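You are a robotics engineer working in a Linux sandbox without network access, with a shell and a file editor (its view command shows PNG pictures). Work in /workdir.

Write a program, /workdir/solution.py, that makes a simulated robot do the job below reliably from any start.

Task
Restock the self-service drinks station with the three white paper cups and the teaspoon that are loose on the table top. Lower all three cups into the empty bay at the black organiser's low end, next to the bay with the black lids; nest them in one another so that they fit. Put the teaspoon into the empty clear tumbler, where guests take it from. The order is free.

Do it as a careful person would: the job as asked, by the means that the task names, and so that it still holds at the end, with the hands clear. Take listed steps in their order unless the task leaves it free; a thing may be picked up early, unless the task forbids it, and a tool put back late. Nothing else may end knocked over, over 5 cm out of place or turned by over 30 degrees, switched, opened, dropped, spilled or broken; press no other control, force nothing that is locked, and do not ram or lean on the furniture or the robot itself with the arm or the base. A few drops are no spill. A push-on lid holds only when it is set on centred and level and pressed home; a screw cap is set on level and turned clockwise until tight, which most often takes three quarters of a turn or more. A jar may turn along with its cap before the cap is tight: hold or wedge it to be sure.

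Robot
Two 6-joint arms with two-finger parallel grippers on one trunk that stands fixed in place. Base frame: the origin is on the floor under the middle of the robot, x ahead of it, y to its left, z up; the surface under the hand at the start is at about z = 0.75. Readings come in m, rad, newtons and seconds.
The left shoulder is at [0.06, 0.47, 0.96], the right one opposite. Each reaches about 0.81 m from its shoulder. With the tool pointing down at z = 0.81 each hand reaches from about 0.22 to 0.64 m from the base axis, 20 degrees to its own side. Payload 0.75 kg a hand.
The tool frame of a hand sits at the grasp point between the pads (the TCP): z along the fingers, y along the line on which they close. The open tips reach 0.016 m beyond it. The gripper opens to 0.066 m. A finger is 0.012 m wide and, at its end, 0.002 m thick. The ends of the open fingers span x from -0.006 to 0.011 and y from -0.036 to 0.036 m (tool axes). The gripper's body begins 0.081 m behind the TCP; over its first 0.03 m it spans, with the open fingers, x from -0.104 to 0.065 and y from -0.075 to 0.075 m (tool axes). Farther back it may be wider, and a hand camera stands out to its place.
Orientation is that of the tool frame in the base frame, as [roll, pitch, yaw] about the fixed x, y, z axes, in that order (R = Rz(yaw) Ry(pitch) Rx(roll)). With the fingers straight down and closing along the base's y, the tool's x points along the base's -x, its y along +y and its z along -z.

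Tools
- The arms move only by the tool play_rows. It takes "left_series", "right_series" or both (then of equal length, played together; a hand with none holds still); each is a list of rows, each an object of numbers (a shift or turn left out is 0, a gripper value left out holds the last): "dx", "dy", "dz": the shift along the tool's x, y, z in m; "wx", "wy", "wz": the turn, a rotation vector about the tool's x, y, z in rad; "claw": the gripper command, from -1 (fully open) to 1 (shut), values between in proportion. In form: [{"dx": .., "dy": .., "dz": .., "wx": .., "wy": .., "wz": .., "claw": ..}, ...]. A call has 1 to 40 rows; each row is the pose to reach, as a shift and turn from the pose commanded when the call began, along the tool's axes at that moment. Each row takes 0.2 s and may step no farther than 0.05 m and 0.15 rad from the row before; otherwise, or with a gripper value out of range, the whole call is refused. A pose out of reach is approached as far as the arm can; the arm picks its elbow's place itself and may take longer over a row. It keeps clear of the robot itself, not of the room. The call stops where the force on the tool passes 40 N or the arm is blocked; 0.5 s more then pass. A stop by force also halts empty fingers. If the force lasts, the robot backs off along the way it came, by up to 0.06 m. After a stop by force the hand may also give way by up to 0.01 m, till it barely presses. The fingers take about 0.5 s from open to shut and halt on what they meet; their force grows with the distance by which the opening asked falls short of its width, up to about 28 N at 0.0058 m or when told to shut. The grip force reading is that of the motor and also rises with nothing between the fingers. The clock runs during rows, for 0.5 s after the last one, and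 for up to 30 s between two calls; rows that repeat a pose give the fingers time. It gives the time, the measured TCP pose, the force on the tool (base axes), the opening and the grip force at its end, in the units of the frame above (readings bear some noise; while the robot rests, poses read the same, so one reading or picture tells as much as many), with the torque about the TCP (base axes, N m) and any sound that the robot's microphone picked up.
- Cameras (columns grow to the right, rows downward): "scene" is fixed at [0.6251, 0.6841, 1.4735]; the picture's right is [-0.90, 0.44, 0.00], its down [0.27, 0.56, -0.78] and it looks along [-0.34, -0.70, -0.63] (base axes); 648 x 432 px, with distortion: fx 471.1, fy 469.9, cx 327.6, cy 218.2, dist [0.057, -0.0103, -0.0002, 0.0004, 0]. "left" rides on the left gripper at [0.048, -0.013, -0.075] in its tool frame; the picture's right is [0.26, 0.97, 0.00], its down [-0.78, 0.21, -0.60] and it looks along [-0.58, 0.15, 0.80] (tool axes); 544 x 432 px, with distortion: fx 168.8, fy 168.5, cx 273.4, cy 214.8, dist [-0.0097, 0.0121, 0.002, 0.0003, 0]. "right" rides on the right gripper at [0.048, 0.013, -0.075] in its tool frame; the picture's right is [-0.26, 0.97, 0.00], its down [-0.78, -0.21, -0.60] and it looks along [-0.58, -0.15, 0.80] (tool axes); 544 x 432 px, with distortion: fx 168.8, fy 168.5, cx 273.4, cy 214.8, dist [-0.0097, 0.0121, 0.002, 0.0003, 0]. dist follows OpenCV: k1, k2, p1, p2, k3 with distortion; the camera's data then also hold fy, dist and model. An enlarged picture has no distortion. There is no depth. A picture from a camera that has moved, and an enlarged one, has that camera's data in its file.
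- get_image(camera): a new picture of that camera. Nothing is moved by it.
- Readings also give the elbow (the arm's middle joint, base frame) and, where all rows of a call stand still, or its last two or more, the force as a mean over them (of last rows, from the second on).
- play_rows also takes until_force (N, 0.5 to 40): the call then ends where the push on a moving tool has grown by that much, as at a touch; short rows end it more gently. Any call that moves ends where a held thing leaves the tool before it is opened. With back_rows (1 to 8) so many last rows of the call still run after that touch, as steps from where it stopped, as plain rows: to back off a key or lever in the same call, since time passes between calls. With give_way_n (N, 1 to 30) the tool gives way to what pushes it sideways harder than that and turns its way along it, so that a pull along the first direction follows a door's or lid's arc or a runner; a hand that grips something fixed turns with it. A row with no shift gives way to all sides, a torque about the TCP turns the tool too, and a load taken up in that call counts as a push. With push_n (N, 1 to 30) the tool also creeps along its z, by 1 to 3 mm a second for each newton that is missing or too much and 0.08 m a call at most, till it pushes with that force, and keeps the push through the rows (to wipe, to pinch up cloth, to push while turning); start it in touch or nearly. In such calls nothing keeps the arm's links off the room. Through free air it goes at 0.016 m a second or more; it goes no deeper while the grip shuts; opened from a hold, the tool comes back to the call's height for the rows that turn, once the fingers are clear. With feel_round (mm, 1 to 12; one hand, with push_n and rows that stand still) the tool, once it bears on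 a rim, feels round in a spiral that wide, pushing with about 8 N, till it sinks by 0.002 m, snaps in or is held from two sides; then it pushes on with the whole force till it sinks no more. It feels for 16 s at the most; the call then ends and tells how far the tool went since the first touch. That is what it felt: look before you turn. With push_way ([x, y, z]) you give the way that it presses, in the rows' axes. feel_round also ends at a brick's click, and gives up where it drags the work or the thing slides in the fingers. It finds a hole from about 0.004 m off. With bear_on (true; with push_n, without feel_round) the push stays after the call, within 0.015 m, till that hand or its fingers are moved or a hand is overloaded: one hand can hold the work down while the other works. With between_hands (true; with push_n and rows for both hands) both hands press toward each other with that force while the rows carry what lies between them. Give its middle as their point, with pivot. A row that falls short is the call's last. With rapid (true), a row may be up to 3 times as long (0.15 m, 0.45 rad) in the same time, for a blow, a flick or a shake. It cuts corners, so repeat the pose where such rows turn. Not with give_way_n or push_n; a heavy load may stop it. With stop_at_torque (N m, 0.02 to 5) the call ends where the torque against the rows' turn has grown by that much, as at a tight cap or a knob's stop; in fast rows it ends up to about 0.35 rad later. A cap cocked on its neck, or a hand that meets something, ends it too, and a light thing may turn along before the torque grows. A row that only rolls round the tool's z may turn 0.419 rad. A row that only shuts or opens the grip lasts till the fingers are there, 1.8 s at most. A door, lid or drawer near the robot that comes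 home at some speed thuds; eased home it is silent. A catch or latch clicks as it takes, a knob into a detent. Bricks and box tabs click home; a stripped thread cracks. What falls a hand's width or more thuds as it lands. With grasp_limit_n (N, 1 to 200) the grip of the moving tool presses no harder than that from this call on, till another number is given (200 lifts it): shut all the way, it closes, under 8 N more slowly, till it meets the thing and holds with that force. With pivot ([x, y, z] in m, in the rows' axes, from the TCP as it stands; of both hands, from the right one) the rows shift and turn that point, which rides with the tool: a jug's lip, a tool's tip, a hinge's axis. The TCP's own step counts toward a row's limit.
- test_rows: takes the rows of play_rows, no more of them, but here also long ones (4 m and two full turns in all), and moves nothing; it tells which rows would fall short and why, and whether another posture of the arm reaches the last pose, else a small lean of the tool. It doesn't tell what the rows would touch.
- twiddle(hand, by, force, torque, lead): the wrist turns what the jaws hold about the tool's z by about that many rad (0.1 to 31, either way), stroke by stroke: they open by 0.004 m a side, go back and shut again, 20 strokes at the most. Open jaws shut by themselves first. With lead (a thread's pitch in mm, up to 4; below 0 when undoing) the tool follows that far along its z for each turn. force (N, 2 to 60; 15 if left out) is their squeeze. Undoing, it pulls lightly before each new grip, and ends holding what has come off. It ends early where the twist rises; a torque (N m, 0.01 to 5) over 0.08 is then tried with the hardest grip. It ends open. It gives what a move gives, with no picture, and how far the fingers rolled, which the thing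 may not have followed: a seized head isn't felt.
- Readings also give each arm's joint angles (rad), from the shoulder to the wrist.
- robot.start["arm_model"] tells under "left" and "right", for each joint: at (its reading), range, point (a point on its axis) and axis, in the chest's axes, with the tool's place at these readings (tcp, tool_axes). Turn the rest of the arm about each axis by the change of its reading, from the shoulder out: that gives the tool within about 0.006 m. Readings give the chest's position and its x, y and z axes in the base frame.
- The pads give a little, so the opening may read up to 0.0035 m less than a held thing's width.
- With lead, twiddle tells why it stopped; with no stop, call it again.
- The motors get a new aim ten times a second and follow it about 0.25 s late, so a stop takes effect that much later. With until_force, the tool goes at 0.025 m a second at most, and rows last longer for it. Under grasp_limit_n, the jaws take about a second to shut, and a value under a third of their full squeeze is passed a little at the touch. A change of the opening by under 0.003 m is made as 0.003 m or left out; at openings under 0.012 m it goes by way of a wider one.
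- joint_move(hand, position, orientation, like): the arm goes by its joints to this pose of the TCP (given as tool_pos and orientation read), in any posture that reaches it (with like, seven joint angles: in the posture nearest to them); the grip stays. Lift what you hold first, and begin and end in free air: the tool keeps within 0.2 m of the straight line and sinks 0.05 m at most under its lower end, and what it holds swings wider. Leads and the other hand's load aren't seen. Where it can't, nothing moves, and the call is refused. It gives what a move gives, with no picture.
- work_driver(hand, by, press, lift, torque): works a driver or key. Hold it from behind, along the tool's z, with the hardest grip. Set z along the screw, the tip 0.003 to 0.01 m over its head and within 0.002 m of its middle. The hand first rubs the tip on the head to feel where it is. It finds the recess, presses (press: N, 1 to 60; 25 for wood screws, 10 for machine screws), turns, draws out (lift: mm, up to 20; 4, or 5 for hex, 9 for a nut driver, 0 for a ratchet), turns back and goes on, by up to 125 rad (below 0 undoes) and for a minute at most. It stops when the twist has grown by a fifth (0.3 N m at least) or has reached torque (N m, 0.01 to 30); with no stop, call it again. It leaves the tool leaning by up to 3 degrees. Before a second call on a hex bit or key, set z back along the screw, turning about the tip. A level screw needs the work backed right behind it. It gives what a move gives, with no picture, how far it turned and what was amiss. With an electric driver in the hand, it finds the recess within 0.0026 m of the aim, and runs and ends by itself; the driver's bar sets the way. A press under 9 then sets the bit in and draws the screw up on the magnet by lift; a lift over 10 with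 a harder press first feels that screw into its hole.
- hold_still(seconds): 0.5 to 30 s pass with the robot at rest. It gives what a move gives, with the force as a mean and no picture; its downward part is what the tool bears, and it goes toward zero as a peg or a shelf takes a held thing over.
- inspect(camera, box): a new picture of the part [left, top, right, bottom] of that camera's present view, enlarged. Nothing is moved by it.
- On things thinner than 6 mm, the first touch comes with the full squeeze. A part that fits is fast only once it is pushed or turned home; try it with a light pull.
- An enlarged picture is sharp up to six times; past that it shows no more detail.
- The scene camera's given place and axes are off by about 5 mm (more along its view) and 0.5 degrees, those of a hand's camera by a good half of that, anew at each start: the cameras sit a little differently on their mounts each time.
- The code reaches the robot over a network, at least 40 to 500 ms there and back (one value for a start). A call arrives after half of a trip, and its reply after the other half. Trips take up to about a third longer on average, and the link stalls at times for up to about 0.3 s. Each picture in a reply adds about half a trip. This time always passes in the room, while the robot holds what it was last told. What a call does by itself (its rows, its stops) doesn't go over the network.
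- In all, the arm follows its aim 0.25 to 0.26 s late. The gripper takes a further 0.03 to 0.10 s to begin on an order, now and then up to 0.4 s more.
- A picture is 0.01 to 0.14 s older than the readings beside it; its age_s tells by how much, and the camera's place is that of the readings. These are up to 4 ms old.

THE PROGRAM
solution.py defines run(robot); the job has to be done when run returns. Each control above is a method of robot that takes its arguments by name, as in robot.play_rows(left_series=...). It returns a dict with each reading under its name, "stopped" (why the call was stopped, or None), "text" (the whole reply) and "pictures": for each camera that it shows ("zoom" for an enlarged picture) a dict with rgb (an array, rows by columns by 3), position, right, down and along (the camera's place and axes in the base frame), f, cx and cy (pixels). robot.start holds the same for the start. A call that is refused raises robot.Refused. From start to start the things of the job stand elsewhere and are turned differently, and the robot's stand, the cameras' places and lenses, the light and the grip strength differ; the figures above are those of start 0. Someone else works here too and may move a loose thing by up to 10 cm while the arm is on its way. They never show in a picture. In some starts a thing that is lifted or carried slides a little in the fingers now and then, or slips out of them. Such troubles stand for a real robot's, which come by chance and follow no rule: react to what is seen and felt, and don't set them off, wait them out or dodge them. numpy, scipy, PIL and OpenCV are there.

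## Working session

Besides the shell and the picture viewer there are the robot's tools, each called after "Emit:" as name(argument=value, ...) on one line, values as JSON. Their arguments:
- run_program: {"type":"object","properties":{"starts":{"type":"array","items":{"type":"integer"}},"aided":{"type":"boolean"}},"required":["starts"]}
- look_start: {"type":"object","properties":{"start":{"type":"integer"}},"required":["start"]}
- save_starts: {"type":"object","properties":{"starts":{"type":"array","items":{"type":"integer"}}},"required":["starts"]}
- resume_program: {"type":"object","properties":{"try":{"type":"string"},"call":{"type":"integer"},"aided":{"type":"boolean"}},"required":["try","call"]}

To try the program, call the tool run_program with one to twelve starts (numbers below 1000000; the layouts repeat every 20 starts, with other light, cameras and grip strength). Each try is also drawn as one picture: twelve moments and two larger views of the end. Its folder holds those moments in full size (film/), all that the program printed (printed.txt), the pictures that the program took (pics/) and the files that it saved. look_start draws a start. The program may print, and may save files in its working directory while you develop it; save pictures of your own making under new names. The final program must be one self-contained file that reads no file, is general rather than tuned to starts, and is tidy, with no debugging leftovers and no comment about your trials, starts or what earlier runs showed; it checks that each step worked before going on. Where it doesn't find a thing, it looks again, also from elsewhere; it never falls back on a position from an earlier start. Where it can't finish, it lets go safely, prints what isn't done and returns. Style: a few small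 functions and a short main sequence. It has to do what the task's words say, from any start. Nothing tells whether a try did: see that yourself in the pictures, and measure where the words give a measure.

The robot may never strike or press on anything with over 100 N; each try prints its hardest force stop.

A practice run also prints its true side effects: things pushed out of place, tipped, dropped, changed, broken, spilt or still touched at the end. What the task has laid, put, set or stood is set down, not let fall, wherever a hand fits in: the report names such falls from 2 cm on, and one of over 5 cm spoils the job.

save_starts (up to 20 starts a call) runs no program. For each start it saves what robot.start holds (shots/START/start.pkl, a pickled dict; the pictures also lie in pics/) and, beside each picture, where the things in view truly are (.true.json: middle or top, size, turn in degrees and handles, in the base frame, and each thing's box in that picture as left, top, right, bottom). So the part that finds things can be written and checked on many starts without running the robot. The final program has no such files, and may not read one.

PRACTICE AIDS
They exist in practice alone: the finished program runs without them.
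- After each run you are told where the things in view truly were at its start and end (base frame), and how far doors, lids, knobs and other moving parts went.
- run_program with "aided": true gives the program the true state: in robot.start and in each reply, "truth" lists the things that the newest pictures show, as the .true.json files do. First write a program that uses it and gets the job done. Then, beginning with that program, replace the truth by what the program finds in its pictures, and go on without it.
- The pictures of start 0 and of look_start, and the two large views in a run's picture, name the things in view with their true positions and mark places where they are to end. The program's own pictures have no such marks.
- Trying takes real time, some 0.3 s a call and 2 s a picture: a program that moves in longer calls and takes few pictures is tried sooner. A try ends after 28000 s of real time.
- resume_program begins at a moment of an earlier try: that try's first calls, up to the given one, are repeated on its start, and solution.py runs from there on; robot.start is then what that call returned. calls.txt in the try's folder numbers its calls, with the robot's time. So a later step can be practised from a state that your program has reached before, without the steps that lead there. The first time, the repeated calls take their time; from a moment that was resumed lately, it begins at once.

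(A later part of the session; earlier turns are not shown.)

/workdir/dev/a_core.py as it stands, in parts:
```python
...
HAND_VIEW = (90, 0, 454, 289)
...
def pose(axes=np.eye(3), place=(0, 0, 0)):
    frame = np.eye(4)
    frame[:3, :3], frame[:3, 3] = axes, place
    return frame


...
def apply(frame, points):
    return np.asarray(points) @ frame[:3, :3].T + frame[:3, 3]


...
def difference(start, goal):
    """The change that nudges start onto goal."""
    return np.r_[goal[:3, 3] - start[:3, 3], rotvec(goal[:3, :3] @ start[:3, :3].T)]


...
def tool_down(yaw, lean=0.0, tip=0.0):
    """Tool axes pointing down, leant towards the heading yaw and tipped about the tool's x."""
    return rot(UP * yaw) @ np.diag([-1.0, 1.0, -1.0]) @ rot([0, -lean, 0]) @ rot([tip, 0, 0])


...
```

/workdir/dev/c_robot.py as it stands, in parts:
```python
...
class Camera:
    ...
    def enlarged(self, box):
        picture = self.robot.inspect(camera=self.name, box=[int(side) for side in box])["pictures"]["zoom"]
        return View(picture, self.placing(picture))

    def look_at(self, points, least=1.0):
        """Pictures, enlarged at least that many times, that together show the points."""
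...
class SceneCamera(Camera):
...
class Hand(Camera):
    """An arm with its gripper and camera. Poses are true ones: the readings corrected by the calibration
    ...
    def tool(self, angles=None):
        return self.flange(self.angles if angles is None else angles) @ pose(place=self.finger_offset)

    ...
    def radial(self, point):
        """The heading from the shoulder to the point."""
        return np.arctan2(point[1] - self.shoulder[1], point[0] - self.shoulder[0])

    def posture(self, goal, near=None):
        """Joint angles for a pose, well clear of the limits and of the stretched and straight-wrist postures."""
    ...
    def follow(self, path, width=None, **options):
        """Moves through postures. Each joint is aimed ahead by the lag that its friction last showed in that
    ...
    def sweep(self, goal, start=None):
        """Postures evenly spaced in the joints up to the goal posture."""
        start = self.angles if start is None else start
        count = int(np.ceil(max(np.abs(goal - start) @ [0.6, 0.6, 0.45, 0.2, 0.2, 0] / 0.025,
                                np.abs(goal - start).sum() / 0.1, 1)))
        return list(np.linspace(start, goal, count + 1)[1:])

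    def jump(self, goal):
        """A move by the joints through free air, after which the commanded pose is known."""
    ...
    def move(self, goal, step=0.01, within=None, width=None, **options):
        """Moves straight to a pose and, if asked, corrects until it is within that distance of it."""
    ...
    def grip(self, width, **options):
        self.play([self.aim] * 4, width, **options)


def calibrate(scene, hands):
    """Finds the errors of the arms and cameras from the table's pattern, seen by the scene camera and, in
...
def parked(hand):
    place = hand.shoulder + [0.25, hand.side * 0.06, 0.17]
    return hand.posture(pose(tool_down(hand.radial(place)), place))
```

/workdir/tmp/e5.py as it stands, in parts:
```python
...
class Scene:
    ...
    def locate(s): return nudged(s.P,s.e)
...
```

```bash
cd /workdir && cat dev/b_fit.py dev/c_robot.py
```

```text
# ---------------------------------------------------------------- fitting outlines to pictures

STEP = 0.0002


def slopes(rgb, blur):
    """Brightness gradient of a picture, in units of its noise."""
    grey = np.sqrt(cv2.GaussianBlur(rgb.astype(np.float32) @ np.float32([0.2, 0.35, 0.45]), (0, 0), blur) + 10)
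    gradient = np.dstack([cv2.Sobel(grey, -1, 1, 0), cv2.Sobel(grey, -1, 0, 1)])
    return gradient / max(np.median(np.linalg.norm(gradient, axis=2)), 0.05)


def edge_table(view, outline, values, reach):
    """For each visible point of an outline: how well an edge fits at each step across it, and how the
    values move the point across. An outline is a wire (points, directions, radius, brighter or darker)."""
    eye = view.locate()[:3, 3]
    points, along, radius, shade = outline(values, eye)
    pixels = view.project(points)
    jacobian = np.stack([view.project(points + 1e-4 * axis) - pixels for axis in np.eye(3)], axis=-1) / 1e-4
    seen = view.shows(pixels, 3)
    tangent = unit(np.einsum("nij,nj->ni", jacobian, along)[seen])
    normal = tangent[:, ::-1] * [1, -1]
    across = np.einsum("ni,nij->nj", normal, jacobian[seen])
    scale = np.linalg.norm(across, axis=1, keepdims=True)
    steps = np.arange(-round(reach / STEP), round(reach / STEP) + 1) * STEP
    table = np.zeros((len(normal), len(steps)))
    for side in (-1, 1) if seen.any() else ():
        offsets = (steps + side * np.broadcast_to(radius, seen.shape)[seen, None]) * scale
        places = (pixels[seen, None] + offsets[..., None] * normal[:, None]).astype(np.float32)
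        gradient = cv2.remap(view.slopes, places, None, cv2.INTER_LINEAR)
        rise = -side * np.einsum("nmi,ni->nm", gradient, normal)
        stray = np.abs(np.einsum("nmi,ni->nm", gradient, tangent))
        table += 0.5 * np.log1p(np.maximum(np.abs(rise) * np.where(rise * shade < 0, 0.4, 1) - stray, 0) / 2)
    moved = [(outline(values + 1e-5 * axis, eye)[0] - points)[seen] / 1e-5 for axis in np.eye(len(values))]
    return table, np.einsum("knj,nj->nk", np.array(moved), across / scale)


def best_change(table, slope, spread):
    """The change of the values that puts most of the outline on edges, by a narrowing random search."""
    random = np.random.default_rng(0)
    mean, scatter = np.zeros(len(spread)), np.eye(len(spread))
    rows, last = np.arange(len(table)), table.shape[1] - 1
    for _ in range(8 + 2 * len(spread)):
        trials = random.multivariate_normal(mean, scatter, 600)
        places = (trials * spread) @ slope.T / STEP + last / 2
        soft = gaussian_filter1d(table, max(0.12 * places.std(axis=0).mean(), 0.5), axis=1, mode="nearest")
        low = np.clip(places.astype(int), 0, last - 1)
        part = np.clip(places - low, 0, 1)
        score = (soft[rows, low] * (1 - part) + soft[rows, low + 1] * part).sum(axis=1)
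        best = trials[np.argsort(score - 0.2 * (trials ** 2).sum(axis=1))[-40:]]
        mean, scatter = best.mean(axis=0), 0.15 * scatter + np.cov(best.T)
    return mean * spread


def fit_outline(views, outline, guess, spread, reach=0.012):
    """Fits the outline's values to the pictures; also gives, per picture, the share of it that lies on edges."""
    values, spread = np.array(guess, float), np.array(spread, float)
    for share in (1, 0.3):
        table, slope = map(np.concatenate, zip(*(edge_table(view, outline, values, share * reach) for view in views)))
        if len(table) < 12:
            return values, np.zeros(len(views))
        values = values + best_change(table, slope, share * spread)
    return values, support(views, outline, values)


def support(views, outline, values):
    """Per picture, the share of the outline that lies on clear edges."""
    return np.array([(edge_table(view, outline, values, 0.0004)[0].max(axis=1) > 0.8).sum()
                     / len(outline(values, view.locate()[:3, 3])[0]) for view in views])


def wire(*paths, gap=0.004):
    """Evenly spaced points along broken lines, and the direction at each."""
    points, along = [], []
    for path in paths:
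        for start, end in zip(np.array(path[:-1], float), np.array(path[1:], float)):
            count = max(2, round(np.linalg.norm(end - start) / gap))
            points.append(start + (np.arange(count)[:, None] + 0.5) / count * (end - start))
            along.append(np.tile(unit(end - start), (count, 1)))
    return np.concatenate(points), np.concatenate(along)


# ---------------------------------------------------------------- cameras and arms

class Camera:
    """One of the robot's cameras; error holds its calibration."""

    def __init__(self, robot, name):
        self.robot, self.name, self.lens = robot, name, robot.start["pictures"][name]

    def enlarged(self, box):
        picture = self.robot.inspect(camera=self.name, box=[int(side) for side in box])["pictures"]["zoom"]
        return View(picture, self.placing(picture))

    def look_at(self, points, least=1.0):
        """Pictures, enlarged at least that many times, that together show the points."""
        whole = View(self.lens, self.placing())
        size = np.array(whole.rgb.shape[1::-1])
        pixels = whole.project(np.reshape(points, (-1, 3)))
        pixels = pixels[whole.shows(pixels)]
        if len(pixels) == 0:
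            return []
        low, high = np.maximum(pixels.min(axis=0) - 6, 0), np.minimum(pixels.max(axis=0) + 6, size)
        tile = size * np.clip(((high - low) / size).max(), 1 / 6, 1 / least)
        counts = np.maximum(np.ceil((high - low - 12) / (tile - 12) - 1e-6), 1)
        offsets = [(np.arange(n) - (n - 1) / 2) * (step - 12) for n, step in zip(counts, tile)]
        corners = [np.clip((low + high - tile) / 2 + [x, y], 0, size - tile) for x in offsets[0] for y in offsets[1]]
        return [self.enlarged([*corner, *(corner + tile)]) for corner in corners
                if ((pixels >= corner) & (pixels <= corner + tile)).all(axis=1).any()]


class SceneCamera(Camera):
    ERROR_SPREAD = np.array([0.006] * 3 + [0.007] * 3)

    def __init__(self, robot):
        super().__init__(robot, "scene")
        self.error, self.given = np.zeros(6), camera_pose(self.lens)

    def placing(self, picture=None):
        return lambda: nudged(self.given, self.error)


class Hand(Camera):
    """An arm with its gripper and camera. Poses are true ones: the readings corrected by the calibration
    (offsets of the joints, of the whole arm, of the camera on its mount, and of the fingers)."""

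    ERROR_SPREAD = np.array([0.03, 0.001, 0.001, 0.07, 0.07, 0.07] + [0.015] * 3 + [0.003] * 3 + [0.005] * 3)
    OPEN = 0.066

    def __init__(self, robot, name):
        super().__init__(robot, name)
        self.side = 1 if name == "left" else -1
        self.chain = Chain(robot.start["arm_model"][name], robot.start["chest position"])
        self.shoulder = self.chain.points[1]
        self.error, self.finger_offset = np.zeros(15), np.zeros(3)
        self.mount = inverse(self.read(robot.start)) @ camera_pose(self.lens)
        self.aim, self.aim_known = self.angles, False
        self.lags, self.ways = np.zeros((3, 6)), np.zeros(6, int)

    def read(self, reply):
        tool = pose(Rotation.from_euler("xyz", reply[self.name + "_orientation"]).as_matrix(),
                    reply[self.name + "_tool_pos"])
        self.angles = np.array(reply[self.name + "_joint angles"])[JOINTS]
        self.angles = self.angles_for(tool)
        self.width = reply[self.name + "_width"]
        return tool

    def angles_for(self, read_tool):
        """Joint angles from a read pose, which is given more finely than they are."""
        angles = self.chain.solve(read_tool, self.angles)
        return self.angles if angles is None else angles

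    def flange(self, angles):
        return shifted(self.chain.forward(angles + self.error[:6]), self.error[6:9])

    def tool(self, angles=None):
        return self.flange(self.angles if angles is None else angles) @ pose(place=self.finger_offset)

    def placing(self, picture=None):
        if picture is not None:
            self.angles = self.angles_for(camera_pose(picture) @ inverse(self.mount))
        angles = self.angles
        return lambda: self.flange(angles) @ nudged(self.mount, self.error[9:])

    def radial(self, point):
        """The heading from the shoulder to the point."""
        return np.arctan2(point[1] - self.shoulder[1], point[0] - self.shoulder[0])

    def posture(self, goal, near=None):
        """Joint angles for a pose, well clear of the limits and of the stretched and straight-wrist postures."""
        flange = shifted(goal @ pose(place=-self.finger_offset), -self.error[6:9])
        seed = self.chain.rough_solution(flange) if near is None else near + self.error[:6]
        angles = None if seed is None else self.chain.solve(flange, seed)
        if angles is None:
            return None
        angles = angles - self.error[:6]
        return angles if self.freedom(angles) > 0 else None

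    def freedom(self, angles):
        """How far the posture is from the nearest limit."""
        low, high = self.chain.limits.T
        return min((angles - low).min() - 0.06, (high - angles).min() - 0.06, angles[2] - 0.45, angles[4] - 0.25)

    def line(self, goal, start=None, step=0.01):
        """Postures along the straight way to a pose, or None where the arm cannot follow it."""
        path = [self.angles if start is None else start]
        first = self.tool(path[0])
        change = difference(first, goal)
        count = int(np.ceil(max(np.linalg.norm(change[:3]) / step, np.linalg.norm(change[3:]) / (5 * step), 1)))
        for part in np.arange(1, count + 1) / count:
            path.append(self.posture(nudged(first, change * part), path[-1]))
            if path[-1] is None:
                return None
        return path[1:]

    def play(self, aims, width=None, **options):
        """Sends joint aims as rows; a stop leaves the commanded pose unknown."""
        origin, rows = inverse(self.chain.forward(self.aim)), []
        for aim in aims:
            step = origin @ self.chain.forward(aim)
            rows.append(dict(zip(("dx", "dy", "dz", "wx", "wy", "wz"), map(float, np.r_[step[:3, 3], rotvec(step)]))))
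            if width is not None:
                rows[-1]["claw"] = float(1 - 2 * width / self.OPEN)
        reply = self.robot.play_rows(**{self.name + "_series": rows}, **options)
        self.read(reply)
        self.aim = aims[-1]
        if reply["stopped"]:
            self.aim, self.aim_known = self.angles + self.lags[1:].mean(axis=0), False
            self.ways[:] = 0
        return reply["stopped"]

    def follow(self, path, width=None, **options):
        """Moves through postures. Each joint is aimed ahead by the lag that its friction last showed in that
        direction. Returns why the move was stopped, or None."""
        for first in range(0, len(path), 39):
            before, lag, aims = self.angles, self.aim - self.angles, []
            for angles in path[first:first + 39] + [path[first:first + 39][-1]]:
                moves = np.abs(angles - before) > 0.0004
                self.ways = np.where(moves, np.sign(angles - before), self.ways).astype(int)
                wanted = np.where(self.ways == 0, lag, self.lags[self.ways, range(6)])
                before, lag = np.where(moves, angles, before), lag + np.clip(wanted - lag, -0.025, 0.025)
                aims.append(angles + lag)
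            stopped = self.play(aims, width, **options)
            if stopped:
                return stopped
            self.lags[self.ways, range(6)] = np.clip(self.aim - self.angles, -0.06, 0.06)
        return None

    def sweep(self, goal, start=None):
        """Postures evenly spaced in the joints up to the goal posture."""
        start = self.angles if start is None else start
        count = int(np.ceil(max(np.abs(goal - start) @ [0.6, 0.6, 0.45, 0.2, 0.2, 0] / 0.025,
                                np.abs(goal - start).sum() / 0.1, 1)))
        return list(np.linspace(start, goal, count + 1)[1:])

    def jump(self, goal):
        """A move by the joints through free air, after which the commanded pose is known."""
        tool = self.chain.forward(goal)
        self.read(self.robot.joint_move(hand=self.name, position=tool[:3, 3].tolist(),
                                        orientation=Rotation.from_matrix(tool[:3, :3]).as_euler("xyz").tolist(),
                                        like=np.insert(goal, 2, 0).tolist()))
        self.aim, self.aim_known = goal, True
        self.ways[:] = 0

    def move(self, goal, step=0.01, within=None, width=None, **options):
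        """Moves straight to a pose and, if asked, corrects until it is within that distance of it."""
        for _ in range(4):
            path = self.line(goal, step=step)
            if path is None:
                raise Trouble(f"the {self.name} arm cannot reach a pose")
            stopped = self.follow(path, width, **options)
            if stopped or within is None or np.linalg.norm(difference(self.tool(), goal)[:3]) < within:
                return stopped
        return None

    def grip(self, width, **options):
        self.play([self.aim] * 4, width, **options)


def calibrate(scene, hands):
    """Finds the errors of the arms and cameras from the table's pattern, seen by the scene camera and, in
    several postures, by each hand."""
    tiles = scene.look_at(Grid(WORK_AREA, TABLE, 0.02).points, least=2.5)
    views = []
    for hand in hands:
        for x, y, z, roll, lean, tip in CALIBRATION_POSES:
            place = np.array([x, hand.side * y, z])
            axes = tool_down(hand.radial(place) + hand.side * roll, lean, hand.side * tip)
            hand.follow(hand.sweep(hand.posture(pose(axes, place))))
            views.append(hand.enlarged(HAND_VIEW))
        hand.follow(hand.sweep(parked(hand)))
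    cameras = [scene, *hands]
    spread = np.concatenate([camera.ERROR_SPREAD for camera in cameras])

    def misfit(errors):
        for camera, error in zip(cameras, np.split(errors, np.cumsum([len(c.error) for c in cameras]))):
            camera.error = error
        fixed = tiles[0].locate()
        return np.concatenate([(on_table(view.locate(), own) - on_table(fixed, other))[:, :2].ravel() / cell
                               for view, own, other in pairs] + [0.5 * errors / spread])

    errors = np.zeros(len(spread))
    for cell, reach in ((0.002, 0.07), (0.001, 0.006)):
        grid = Grid(WORK_AREA, TABLE, cell)
        reference, pairs = merged([texture(tile, grid) for tile in tiles]), []
        for view in views:
            own, other = match_texture(texture(view, grid), reference, grid, reach)
            pairs.append((view, apply(inverse(view.locate()), own), apply(inverse(tiles[0].locate()), other)))
        errors = least_squares(misfit, errors, x_scale=spread, loss="soft_l1").x
        print([len(p[1]) for p in pairs], misfit(errors).std() * cell * 1000)
    return tiles, views


def parked(hand):
    place = hand.shoulder + [0.25, hand.side * 0.06, 0.17]
    return hand.posture(pose(tool_down(hand.radial(place)), place))
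```

```bash
cd /workdir && cat tmp/ld.py tmp/e9.py tmp/e10.py tmp/e11.py tmp/truth.py; python tmp/truth.py | head -80; cat shots/0/pics/*scene*.true.json | head -80
```

```text
from e5 import *
def load(s):
    d=pickle.load(open(f'../runs/003_start{s}/exp1.pkl','rb'))
    sc=Scene(d['start']); H={k:Hand(d['start'],k) for k in('left','right')}
    sc.e,H['left'].e,H['right'].e=pickle.load(open(f'cal{s}.pkl','rb'))
    sv=[View(p,sc.locate) for p in d['scene']]
    V=[H[v['side']].view(v['pic'],v['q']) for v in d['views']]; Z=[H[v['side']].view(v['zoom'],v['q']) for v in d['views']]
    return d,sc,H,sv,V,Z
def draw(v,polys,k=2,gamma=0.6,col=(0,255,0),dots=False):
    im=cv2.resize((255*(v.rgb[...,::-1]/255)**gamma).astype(np.uint8),None,fx=k,fy=k,interpolation=cv2.INTER_CUBIC)
    for P in polys:
        uv=(v.project(np.array(P,float))+0.5)*k-0.5
        if dots:
            for u in uv:
                if abs(u).max()<9000: cv2.circle(im,tuple(np.round(u*16).astype(int)),16,col,-1,cv2.LINE_AA,4)
        elif np.abs(uv).max()<9000: cv2.polylines(im,[np.round(uv*16).astype(np.int32)],False,col,1,cv2.LINE_AA,4)
    return im
def mont(ims,n,name='a.png'):
    h=max(i.shape[0] for i in ims); w=max(i.shape[1] for i in ims)
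    ims=[cv2.copyMakeBorder(i,0,h-i.shape[0],0,w-i.shape[1],0) for i in ims]
    while len(ims)%n: ims.append(ims[0]*0)
    cv2.imwrite(name,np.vstack([np.hstack(ims[i:i+n]) for i in range(0,len(ims),n)]))
from ld import *
def seg(a,b,n):
    a=np.array(a);b=np.array(b); return a+(np.arange(n)[:,None]+.5)/n*(b-a),np.tile(unit(b-a),(n,1))
def paths(v):
    ox,oy,yaw,W,x2,x3,h0,h2,x1,y1=v
    zt=lambda x: h0+(h2-h0)*min(1,x/x2)
    P=[[[x,y,zt(x)] for x in (0,x2,x3)] for y in (0,-W)]+[[[x,y,zt(x)] for y in (0,-W)] for x in (0,x3)]
    Q=[[[x1,y,zt(x1)] for y in (0,-W)],[[x,-y1,zt(x)] for x in (0,x2)]]
    T=pose(rot(UP*yaw),[ox,oy,0])
    return [apply(T,p) for p in P+Q]
def outline(v,eye):
    PP=paths(v); S=[seg(a,b,30) for p in PP for a,b in zip(p[:-1],p[1:])]
    r=np.zeros(30*len(S)); r[-60:]=0.0015
    return np.concatenate([s[0] for s in S]),np.concatenate([s[1] for s in S]),r,1
ims=[]
for s,ks in((0,[10,1,16,17,14,15,3,11]),(5,[10,1,16,17,14,15,3,11])):
    d,sc,H,sv,V,Z=load(s)
    views=sv+[V[k] for k in ks]
    v=np.array([.541,.234,0,.256,.18,.30,.80,.89,.108,.14])
    for it in range(3):
        v,sup=fit_outline(views,outline,v,[.003,.003,.01,.004,.008,.02,.005,.008,.004,.003],reach=0.03 if it<2 else 0.008)
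        print(v*1000,sup)
    ims+=[draw(sv[0],paths(v),k=1.5,gamma=0.45),draw(V[16],paths(v),k=1.5,gamma=0.45)]
mont(ims,2)
from ld import *
C=circle(1); Tn=np.cross(UP,C)
def ring(rad,shade): return lambda v,eye:(v[:3]+v[3]*C,Tn,rad,shade)
ims=[]
for s in (0,5):
    d,sc,H,sv,V,Z=load(s)
    for t in d['start']['truth']:
        if t['name'] not in('paper cup','tumbler'): continue
        cup=t['name']=='paper cup'
        v=np.r_[t['centre'][:2],0.8785 if cup else .841,0.0433 if cup else .038]
        views=[w for w in sv[1:]+Z if w.shows(w.project(v[:3]+v[3]*C)).mean()>0.5 and np.linalg.norm(w.locate()[:3,3]-v[:3])/w.focus[0]<(0.0008 if cup else 0.0012)]
        for rad in ((0.0012,0.0015) if cup else (0.0006,0.001,0.0013)):
            w,sup=fit_outline(views,ring(rad,1 if cup else -1),v,[.003,.003,.002,.001])
            print(t['name'],t['centre'],rad,w*1000,sup.mean().round(2),len(views),np.mean([edge_table(x,ring(rad,1 if cup else -1),w,0.0002)[0][:,1].mean() for x in views]))
        if cup:
            b,sup=fit_outline([x for x in views if x in Z],ring(0.001,-1),np.r_[w[:2],.757,.028],[.001,.001,.004,.002]); print('   bottom',b*1000,sup)
d,sc,H,sv,V,Z=load(0)
g=Grid(((.27,.43),(-.07,-.01)),0.755,0.0002)
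for v in [sv[1],sv[3],Z[23],Z[24],Z[27],Z[29],Z[30],Z[18]]:
    ims.append(np.ascontiguousarray((255*(v.from_above(g)[0][...,::-1]/255)**.7).astype(np.uint8)))
mont(ims,8)
from ld import *
S=np.array([-.069,-.062,-.05,-.035,-.02,0,.018])
s_=np.linspace(-.066,.016,28); a=np.linspace(-2.75,2.75,36)
def outline(v,eye):
    x,y,yaw=v[:3]; h=v[3:10]; w=v[10:14]; bc,bl,bw,bh,bs=v[14:19]
    hh=np.interp(s_,S,h); ww=np.interp(s_,[-.066,-.05,-.02,.016],w)
    P=np.r_[np.c_[s_,ww,hh],np.c_[s_,-ww,hh],np.c_[bc+bl*np.cos(a),bw*np.sin(a),bh+bs*np.cos(a)],np.c_[np.full(4,-.07),np.linspace(-.002,.002,4),np.full(4,h[0])]]
    D=np.r_[np.gradient(P[:28],axis=0),np.gradient(P[28:56],axis=0),np.gradient(P[56:92],axis=0),np.gradient(P[92:],axis=0)]
    R=rot(UP*yaw)
    return P@R.T+[x,y,TABLE],unit(D)@R.T,0,1
ims=[]
for s,x0 in ((0,[.3415,-.041,np.radians(175.5)]),(5,[.360,-.043,np.radians(114)])):
    d,sc,H,sv,V,Z=load(s)
    v=np.r_[x0,.006,.003,.002,.003,.006,.01,.013,.0045,.0048,.004,.0022,.046,.024,.0145,.009,-.002]
    views=[w for w in sv[1:]+Z if w.shows(w.project(outline(v,0)[0])).mean()>0.5 and np.linalg.norm(w.locate()[:3,3]-[.35,-.04,.75])/w.focus[0]<0.0011]
    v[:3]=fit_outline(views,lambda u,e:outline(np.r_[u,v[3:]],e),v[:3],[.002,.002,.02],0.006)[0]
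    for it in range(2):
        v,sup=fit_outline(views,outline,v,np.r_[.0005,.0005,.005,[.0015]*7,[.0004]*4,.0006,.0006,.0006,.0015,.0015],0.004)
        print(v*1000,sup)
    for w in views[:7]:
        uv=w.project(outline(v,0)[0]); im=draw(w,[outline(v,0)[0]],k=3,dots=True); c=(uv.mean(0)*3).astype(int)
        ims.append(cv2.getRectSubPix(im,(480,480),(float(c[0]),float(c[1]))))
mont(ims,5)
import json,pickle,numpy as np
def things(s,root='shots'):
    out=[]
    for c in ('scene','left','right'):
        for t in json.load(open(f'{root}/{s}/pics/000_{c}.true.json'))['things']:
            p=t.get('centre',t.get('top'))
            if not any(o['name']==t['name'] and o.get('centre',o.get('top'))==p for o in out): out.append(t)
    return out
if __name__=='__main__':
  for s in range(20):
    d=pickle.load(open(f'shots/{s}/start.pkl','rb'))
    print('---',s,d['left_tool_pos'],d['right_tool_pos'],d['chest position'],d['pictures']['scene']['position'],d['pictures']['scene']['along'],d['pictures']['scene']['f'])
    o=''
    lid=0
    for t in things(s):
        if t['name']=='cup lid':
            if abs(t['centre'][2]-0.791)>0.003: continue
        o+=f"{t['name'][-8:]} {t.get('centre',t.get('top'))} {t.get('size') if t['name'] not in ('cup lid',) else ''} {t.get('yaw')}; ".replace('[0.09, 0.09, 0.13]','').replace('[0.14, 0.029, 0.014]','').replace('[0.08, 0.078, 0.092]','').replace('[0.136, 0.104]','')
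    print(o)
--- 0 [0.3016, 0.1856, 1.1232] [0.2832, -0.0635, 1.0702] [0.0001, 0.0, 0.9599] [0.6251 0.6841 1.4735] [-0.3409 -0.6999 -0.6277] 471.1
aper cup [0.451, 0.171, 0.815]  73.0; iser bay [0.596, 0.163, 0.753]  -90.0; aper cup [0.422, 0.314, 0.815]  23.0; aper cup [0.249, 0.207, 0.815]  -137.0; teaspoon [0.351, -0.042, 0.757]  176.0; tumbler [0.483, -0.198, 0.796]  140.0; cup lid [0.596, 0.037, 0.791]  120.0; 
--- 1 [0.4209, 0.361, 1.0718] [0.3959, -0.471, 1.0367] [0.0001, -0.0, 0.9599] [0.8936 0.0532 1.6999] [-0.545  -0.0876 -0.8338] 494.0
aper cup [0.442, 0.18, 0.815]  70.0; iser bay [0.596, 0.213, 0.753]  -90.0; aper cup [0.346, 0.365, 0.815]  86.0; aper cup [0.288, 0.235, 0.815]  160.0; teaspoon [0.267, -0.05, 0.757]  47.0; tumbler [0.593, -0.122, 0.796]  -69.0; stic bag [0.38, 0.547, 0.773] None None; den tray [0.378, 0.536, 0.758] [0.18, 0.28, 0.016] -89.0; 
--- 2 [0.4287, 0.3946, 1.0712] [0.2899, -0.0149, 1.0689] [0.0001, 0.0, 0.9603] [0.8512 0.239  1.6623] [-0.5192 -0.1917 -0.8329] 463.3
aper cup [0.394, 0.235, 0.815]  -88.0; iser bay [0.596, 0.213, 0.753]  -90.0; aper cup [0.417, 0.373, 0.815]  -113.0; aper cup [0.254, 0.25, 0.815]  -18.0; teaspoon [0.24, -0.011, 0.757]  -48.0; tumbler [0.504, -0.198, 0.796]  148.0; stic bag [0.38, 0.547, 0.773] None None; den tray [0.378, 0.536, 0.758] [0.18, 0.28, 0.016] -90.0; cup lid [0.596, 0.087, 0.791]  120.0; 
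--- 3 [0.4293, 0.356, 1.0718] [0.289, -0.023, 1.0698] [-0.0003, 0.0001, 0.9601] [0.8051 0.6518 1.4843] [-0.4702 -0.6262 -0.6219] 527.1
aper cup [0.393, 0.129, 0.815]  -76.0; iser bay [0.596, 0.163, 0.753]  -90.0; aper cup [0.412, 0.283, 0.815]  -168.0; aper cup [0.256, 0.26, 0.815]  50.0; teaspoon [0.285, -0.119, 0.757]  -125.0; tumbler [0.596, -0.137, 0.796]  47.0; stic bag [0.38, 0.497, 0.773] None None; den tray [0.378, 0.486, 0.758] [0.18, 0.28, 0.016] -89.0; cup lid [0.596, 0.037, 0.791]  120.0; 
--- 4 [0.2733, 0.2259, 1.165] [0.2814, -0.0693, 1.0707] [-0.0001, 0.0, 0.9599] [0.3836 0.6886 1.5422] [-0.0658 -0.7414 -0.6678] 462.1
aper cup [0.471, 0.154, 0.815]  -90.0; iser bay [0.596, 0.163, 0.753]  -90.0; aper cup [0.42, 0.28, 0.815]  -102.0; aper cup [0.247, 0.198, 0.815]  7.0; teaspoon [0.439, 0.039, 0.757]  41.0; tumbler [0.548, -0.242, 0.796]  -5.0; cup lid [0.596, 0.037, 0.791]  120.0; 
--- 5 [0.3328, 0.2541, 1.072] [0.2862, -0.0456, 1.0695] [0.0001, -0.0001, 0.9599] [0.8794 0.1316 1.6535] [-0.5572 -0.0855 -0.826 ] 466.5
aper cup [0.422, 0.145, 0.815]  128.0; iser bay [0.596, 0.163, 0.753]  -90.0; aper cup [0.415, 0.29, 0.815]  -118.0; aper cup [0.266, 0.21, 0.815]  -47.0; teaspoon [0.357, -0.043, 0.757]  114.0; tumbler [0.584, -0.105, 0.796]  154.0; stic bag [0.38, 0.497, 0.773] None None; den tray [0.378, 0.486, 0.758] [0.18, 0.28, 0.016] -90.0; cup lid [0.596, 0.037, 0.791]  120.0; 
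--- 6 [0.3522, 0.3714, 1.1421] [0.2868, -0.0437, 1.0705] [0.0001, 0.0001, 0.9599] [0.5372 0.6367 1.5858] [-0.1947 -0.6351 -0.7475] 470.2
aper cup [0.447, 0.216, 0.815]  161.0; iser bay [0.596, 0.213, 0.753]  -90.0; aper cup [0.4, 0.34, 0.815]  -90.0; aper cup [0.255, 0.25, 0.815]  -12.0; teaspoon [0.409, 0.068, 0.757]  -107.0; tumbler [0.471, -0.128, 0.796]  -84.0; stic bag [0.38, 0.547, 0.773] None None; den tray [0.378, 0.536, 0.758] [0.18, 0.28, 0.016] -90.0; cup lid [0.596, 0.087, 0.791]  120.0; 
--- 7 [0.3128, 0.2785, 1.1515] [0.3958, -0.4691, 1.0366] [-0.0001, -0.0001, 0.9599] [0.7979 0.4038 1.6168] [-0.4642 -0.367  -0.8061] 496.5
aper cup [0.46, 0.2, 0.815]  -99.0; iser bay [0.596, 0.213, 0.753]  -90.0; aper cup [0.418, 0.333, 0.815]  -63.0; aper cup [0.289, 0.234, 0.815]  -166.0; teaspoon [0.299, 0.142, 0.757]  -171.0; tumbler [0.565, -0.047, 0.796]  40.0; sponge [0.285, -0.77, 0.766] None None; 
--- 8 [0.3848, 0.399, 1.072] [0.3961, -0.471, 1.0365] [0.0, -0.0, 0.96] [0.7645 0.5986 1.4588] [-0.4456 -0.603  -0.6617] 462.8
aper cup [0.471, 0.207, 0.815]  179.0; iser bay [0.596, 0.213, 0.753]  -90.0; aper cup [0.424, 0.346, 0.815]  132.0; aper cup [0.247, 0.268, 0.815]  -111.0; teaspoon [0.25, 0.024, 0.757]  38.0; tumbler [0.588, -0.065, 0.796]  -64.0; stic bag [0.38, 0.547, 0.773] None None; den tray [0.378, 0.536, 0.758] [0.18, 0.28, 0.016] -89.0; 
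--- 9 [0.3218, 0.2675, 1.0719] [0.2813, -0.0696, 1.0706] [0.0, 0.0, 0.96] [ 0.8921 -0.7284  1.7337] [-0.3815  0.6212 -0.6846] 577.2
aper cup [0.44, 0.167, 0.815]  -169.0; iser bay [0.596, 0.163, 0.753]  -90.0; aper cup [0.424, 0.306, 0.815]  56.0; aper cup [0.276, 0.214, 0.815]  179.0; teaspoon [0.277, -0.134, 0.757]  -113.0; tumbler [0.596, -0.151, 0.796]  -166.0; stic bag [0.38, 0.497, 0.773] None None; den tray [0.378, 0.486, 0.758] [0.18, 0.28, 0.016] -90.0; cup lid [0.596, 0.037, 0.791]  120.0; 
--- 10 [0.3002, 0.1887, 1.1243] [0.2863, -0.048, 1.0696] [0.0001, -0.0001, 0.9602] [0.5413 0.7782 1.482 ] [-0.2394 -0.7616 -0.6022] 538.5
aper cup [0.442, 0.165, 0.815]  71.0; iser bay [0.596, 0.163, 0.753]  -90.0; aper cup [0.372, 0.288, 0.815]  -171.0; aper cup [0.243, 0.209, 0.815]  -95.0; teaspoon [0.357, -0.146, 0.757]  -20.0; tumbler [0.599, -0.147, 0.796]  -20.0; cup lid [0.596, 0.037, 0.791]  120.0; 
--- 11 [0.3391, 0.2455, 1.072] [0.2881, -0.035, 1.0693] [0.0001, -0.0002, 0.96] [ 0.7888 -0.3714  1.5574] [-0.4508  0.4461 -0.7731] 455.0
aper cup [0.452, 0.123, 0.815]  128.0; iser bay [0.596, 0.163, 0.753]  -90.0; aper cup [0.396, 0.271, 0.815]  172.0; aper cup [0.257, 0.218, 0.815]  153.0; teaspoon [0.391, -0.103, 0.757]  -176.0; tumbler [0.524, -0.186, 0.796]  73.0; stic bag [0.38, 0.497, 0.773] None None; den tray [0.378, 0.486, 0.758] [0.18, 0.28, 0.016] -90.0; cup lid [0.596, 0.037, 0.791]  120.0; 
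--- 12 [0.3368, 0.2487, 1.095] [0.3962, -0.4695, 1.0364] [0.0001, 0.0, 0.96] [0.8942 0.0426 1.6493] [-0.578  -0.0995 -0.8099] 489.6
aper cup [0.441, 0.156, 0.815]  180.0; iser bay [0.596, 0.163, 0.753]  -90.0; aper cup [0.404, 0.322, 0.815]  -82.0; aper cup [0.233, 0.273, 0.815]  93.0; teaspoon [0.242, 0.059, 0.757]  79.0; tumbler [0.55, -0.207, 0.796]  14.0; stic bag [0.38, 0.497, 0.773] None None; den tray [0.378, 0.486, 0.758] [0.18, 0.28, 0.016] -89.0; 
--- 13 [0.4042, 0.3922, 1.0723] [0.29, -0.0158, 1.0695] [0.0002, 0.0002, 0.9601] [ 0.8573 -0.0758  1.6215] [-0.5737  0.1627 -0.8028] 463.8
aper cup [0.449, 0.175, 0.815]  -43.0; iser bay [0.596, 0.213, 0.753]  -90.0; aper cup [0.416, 0.331, 0.815]  -163.0; aper cup [0.264, 0.25, 0.815]  13.0; teaspoon [0.312, -0.105, 0.757]  -143.0; tumbler [0.503, -0.15, 0.796]  154.0; stic bag [0.38, 0.547, 0.773] None None; den tray [0.378, 0.536, 0.758] [0.18, 0.28, 0.016] -89.0; cup lid [0.596, 0.087, 0.791]  120.0; 
--- 14 [0.2976, 0.1918, 1.1393] [0.2832, -0.0619, 1.0703] [0.0001, 0.0, 0.96] [0.8265 0.6489 1.4156] [-0.5124 -0.6496 -0.5617] 495.7
aper cup [0.407, 0.131, 0.815]  -15.0; iser bay [0.596, 0.163, 0.753]  -90.0; aper cup [0.341, 0.307, 0.815]  -55.0; aper cup [0.275, 0.157, 0.815]  8.0; teaspoon [0.232, 0.023, 0.757]  -70.0; tumbler [0.55, -0.223, 0.796]  33.0; cup lid [0.596, 0.037, 0.791]  120.0; 
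--- 15 [0.3783, 0.3382, 1.0977] [0.29, -0.0053, 1.0695] [-0.0002, 0.0001, 0.96] [0.6367 0.8015 1.881 ] [-0.2435 -0.5968 -0.7646] 577.2
aper cup [0.455, 0.195, 0.815]  99.0; iser bay [0.596, 0.213, 0.753]  -90.0; aper cup [0.412, 0.357, 0.815]  6.0; aper cup [0.275, 0.312, 0.815]  -79.0; teaspoon [0.448, 0.02, 0.757]  -149.0; tumbler [0.469, -0.147, 0.796]  -105.0; stic bag [0.38, 0.547, 0.773] None None; den tray [0.378, 0.536, 0.758] [0.18, 0.28, 0.016] -89.0; cup lid [0.596, 0.087, 0.791]  120.0; 
--- 16 [0.3238, 0.2657, 1.0718] [0.2835, -0.0624, 1.0702] [-0.0001, -0.0002, 0.96] [0.8407 0.3547 1.6127] [-0.4966 -0.342  -0.7978] 527.4
aper cup [0.443, 0.154, 0.815]  75.0; iser bay [0.596, 0.163, 0.753]  -90.0; aper cup [0.403, 0.302, 0.815]  -164.0; aper cup [0.282, 0.286, 0.815]  175.0; teaspoon [0.345, -0.111, 0.757]  -132.0; tumbler [0.596, -0.093, 0.796]  92.0; stic bag [0.38, 0.497, 0.773] None None; den tray [0.378, 0.486, 0.758] [0.18, 0.28, 0.016] -89.0; cup lid [0.596, 0.037, 0.791]  120.0; 
--- 17 [0.3268, 0.3529, 1.0721] [0.2896, -0.0202, 1.0692] [0.0001, -0.0002, 0.96] [0.8162 0.0178 1.6594] [-0.5468  0.0746 -0.834 ] 505.5
aper cup [0.453, 0.201, 0.815]  -27.0; iser bay [0.596, 0.213, 0.753]  -90.0; aper cup [0.4, 0.355, 0.815]  -4.0; aper cup [0.288, 0.287, 0.815]  -100.0; teaspoon [0.322, -0.028, 0.757]  -171.0; tumbler [0.508, -0.102, 0.796]  167.0; stic bag [0.38, 0.547, 0.773] None None; den tray [0.378, 0.536, 0.758] [0.18, 0.28, 0.016] -89.0; cup lid [0.596, 0.087, 0.791]  120.0; 
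--- 18 [0.2695, 0.2299, 1.1516] [0.2878, -0.0343, 1.0704] [0.0001, 0.0002, 0.9601] [0.6834 0.4791 1.6021] [-0.4197 -0.4883 -0.7651] 416.2
aper cup [0.421, 0.133, 0.815]  -84.0; iser bay [0.596, 0.163, 0.753]  -90.0; aper cup [0.408, 0.284, 0.815]  64.0; aper cup [0.25, 0.268, 0.815]  130.0; teaspoon [0.411, 0.014, 0.757]  -15.0; tumbler [0.473, -0.25, 0.796]  -9.0; cup lid [0.596, 0.037, 0.791]  120.0; 
--- 19 [0.3457, 0.2355, 1.0712] [0.2888, -0.0274, 1.07] [0.0001, 0.0002, 0.9599] [0.902  0.5931 1.9486] [-0.39   -0.4393 -0.8093] 577.2
aper cup [0.415, 0.141, 0.815]  166.0; iser bay [0.596, 0.163, 0.753]  -90.0; aper cup [0.421, 0.297, 0.815]  -130.0; aper cup [0.274, 0.197, 0.815]  -116.0; teaspoon [0.291, 0.023, 0.757]  -88.0; tumbler [0.615, -0.141, 0.796]  2.0; stic bag [0.38, 0.497, 0.773] None None; den tray [0.378, 0.486, 0.758] [0.18, 0.28, 0.016] -90.0; cup lid [0.596, 0.037, 0.791]  120.0; 
{"time_s": 0.0, "things": [{"name": "paper cup", "centre": [0.451, 0.171, 0.815], "size": [0.09, 0.09, 0.13], "yaw": 73.0, "tilt": 0, "foot_top_z": [0.75, 0.88], "box": [265, 274, 319, 354]}, {"name": "front left organiser bay", "top": [0.596, 0.163, 0.753], "size": [0.136, 0.104], "yaw": -90.0}, {"name": "paper cup", "centre": [0.422, 0.314, 0.815], "size": [0.09, 0.09, 0.13], "yaw": 23.0, "tilt": 0, "foot_top_z": [0.75, 0.88], "box": [316, 328, 377, 416]}, {"name": "paper cup", "centre": [0.249, 0.207, 0.815], "size": [0.09, 0.09, 0.13], "yaw": -137.0, "tilt": 0, "foot_top_z": [0.75, 0.88], "box": [380, 253, 432, 330]}, {"name": "teaspoon", "centre": [0.351, -0.042, 0.757], "size": [0.14, 0.029, 0.014], "yaw": 176.0, "tilt": 0, "foot_top_z": [0.75, 0.764], "handles": [[0.37, -0.043, 0.757]], "box": [271, 240, 330, 261]}, {"name": "tumbler", "centre": [0.483, -0.198, 0.796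], "size": [0.08, 0.078, 0.092], "yaw": 140.0, "tilt": 0, "foot_top_z": [0.75, 0.842], "box": [201, 187, 239, 238]}, {"name": "cup lid", "centre": [0.596, 0.037, 0.791], "size": [0.095, 0.095, 0.017], "yaw": 120.0, "tilt": 0, "foot_top_z": [0.783, 0.8], "box": [170, 282, 222, 317]}, {"name": "cup lid", "centre": [0.596, 0.037, 0.785], "size": [0.095, 0.095, 0.017], "yaw": 30.0, "tilt": 0, "foot_top_z": [0.777, 0.794], "box": [172, 299, 223, 317]}, {"name": "cup lid", "centre": [0.596, 0.037, 0.779], "size": [0.095, 0.095, 0.017], "yaw": -60.0, "tilt": 0, "foot_top_z": [0.771, 0.788]}, {"name": "cup lid", "centre": [0.313, 0.481, 0.779], "size": [0.095, 0.095, 0.017], "yaw": -115.0, "tilt": 0, "foot_top_z": [0.77, 0.787], "box": [437, 427, 484, 438]}]}
```

View /workdir/start0/pics/000_scene.png

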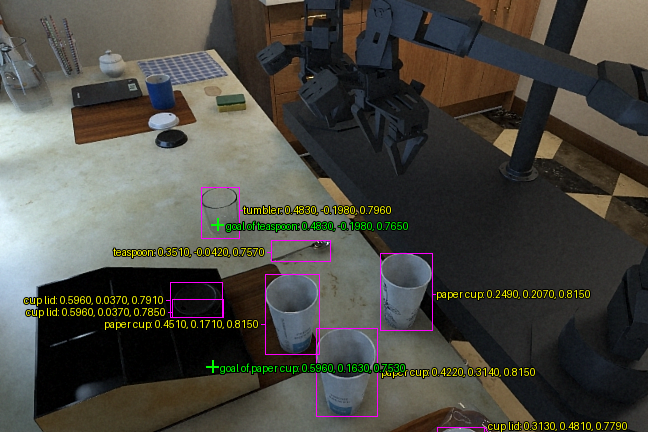

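View /workdir/start0/pics/000_left.png

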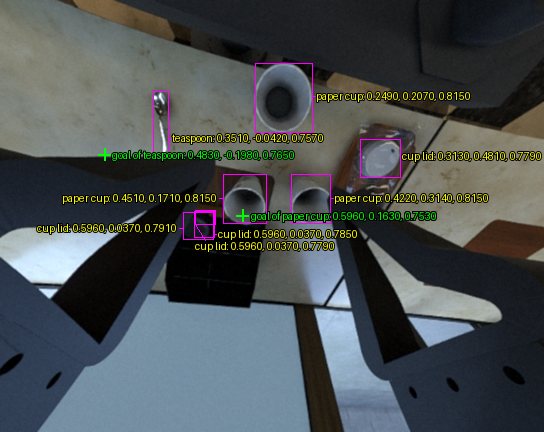

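```bash
cd /workdir && cat > dev/exp2.py <<'EOF'


def run(robot):
    import pickle, time
    scene, hands = SceneCamera(robot), [Hand(robot, "left"), Hand(robot, "right")]
    left, right = hands
    t0 = time.time()
    for hand in hands:
        hand.jump(parked(hand))
    tiles, views = calibrate(scene, hands)
    print('time', time.time() - t0)
    for c in (scene, left, right): print(c.name, np.round(c.error * 1000, 1))
    print(left.lags * 1000)
    out = dict(start=robot.start, errors=[c.error for c in (scene, left, right)], mounts=[h.mount for h in hands], body=[], fingers=[])
    def dump(v): return dict(rgb=v.rgb, focus=v.focus, centre=v.centre, dist=v.dist, cam=v.locate())
    out['tiles'] = [dump(v) for v in tiles]
    for hand in hands:
        for roll in (0, 1.2, 2.4, -1.2, -2.4):
            place = np.array([0.42, 0.1 * hand.side, 0.96])
            goal = pose(tool_down(hand.radial(place) + roll, 0), place)
            hand.follow(hand.sweep(hand.posture(goal)))
            e1 = difference(hand.tool(), goal)
            hand.move(goal, within=0.001)
            print(hand.name, roll, np.round(e1 * 1000, 1), np.round(difference(hand.tool(), goal) * 1000, 1))
            box = apply(hand.tool(), [[x, y, z] for x in (-.14, .08) for y in (-.08, .08) for z in (-.2, .02)])
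            tips = apply(hand.tool(), [[x, y, z] for x in (-.02, .02) for y in (-.04, .04) for z in (-.04, .02)])
            out['body'].append(dict(side=hand.name, tool=hand.tool(), angles=hand.angles, views=[dump(v) for v in scene.look_at(box)], tips=[dump(v) for v in scene.look_at(tips)]))
        for width in (0.066, 0.04, 0.02, 0.0):
            hand.grip(width)
            v = hand.enlarged(HAND_VIEW)
            out['fingers'].append(dict(side=hand.name, width=hand.width, tool=hand.tool(), view=dump(v), whole=robot.get_image(camera=hand.name)['pictures'][hand.name]))
        hand.grip(0.066)
        hand.follow(hand.sweep(parked(hand)))
    pickle.dump(out, open('exp2.pkl', 'wb'))
EOF
cat dev/a_core.py dev/b_fit.py dev/c_robot.py dev/exp2.py > solution.py; python -c "import solution"
```

```text
(no output)
```

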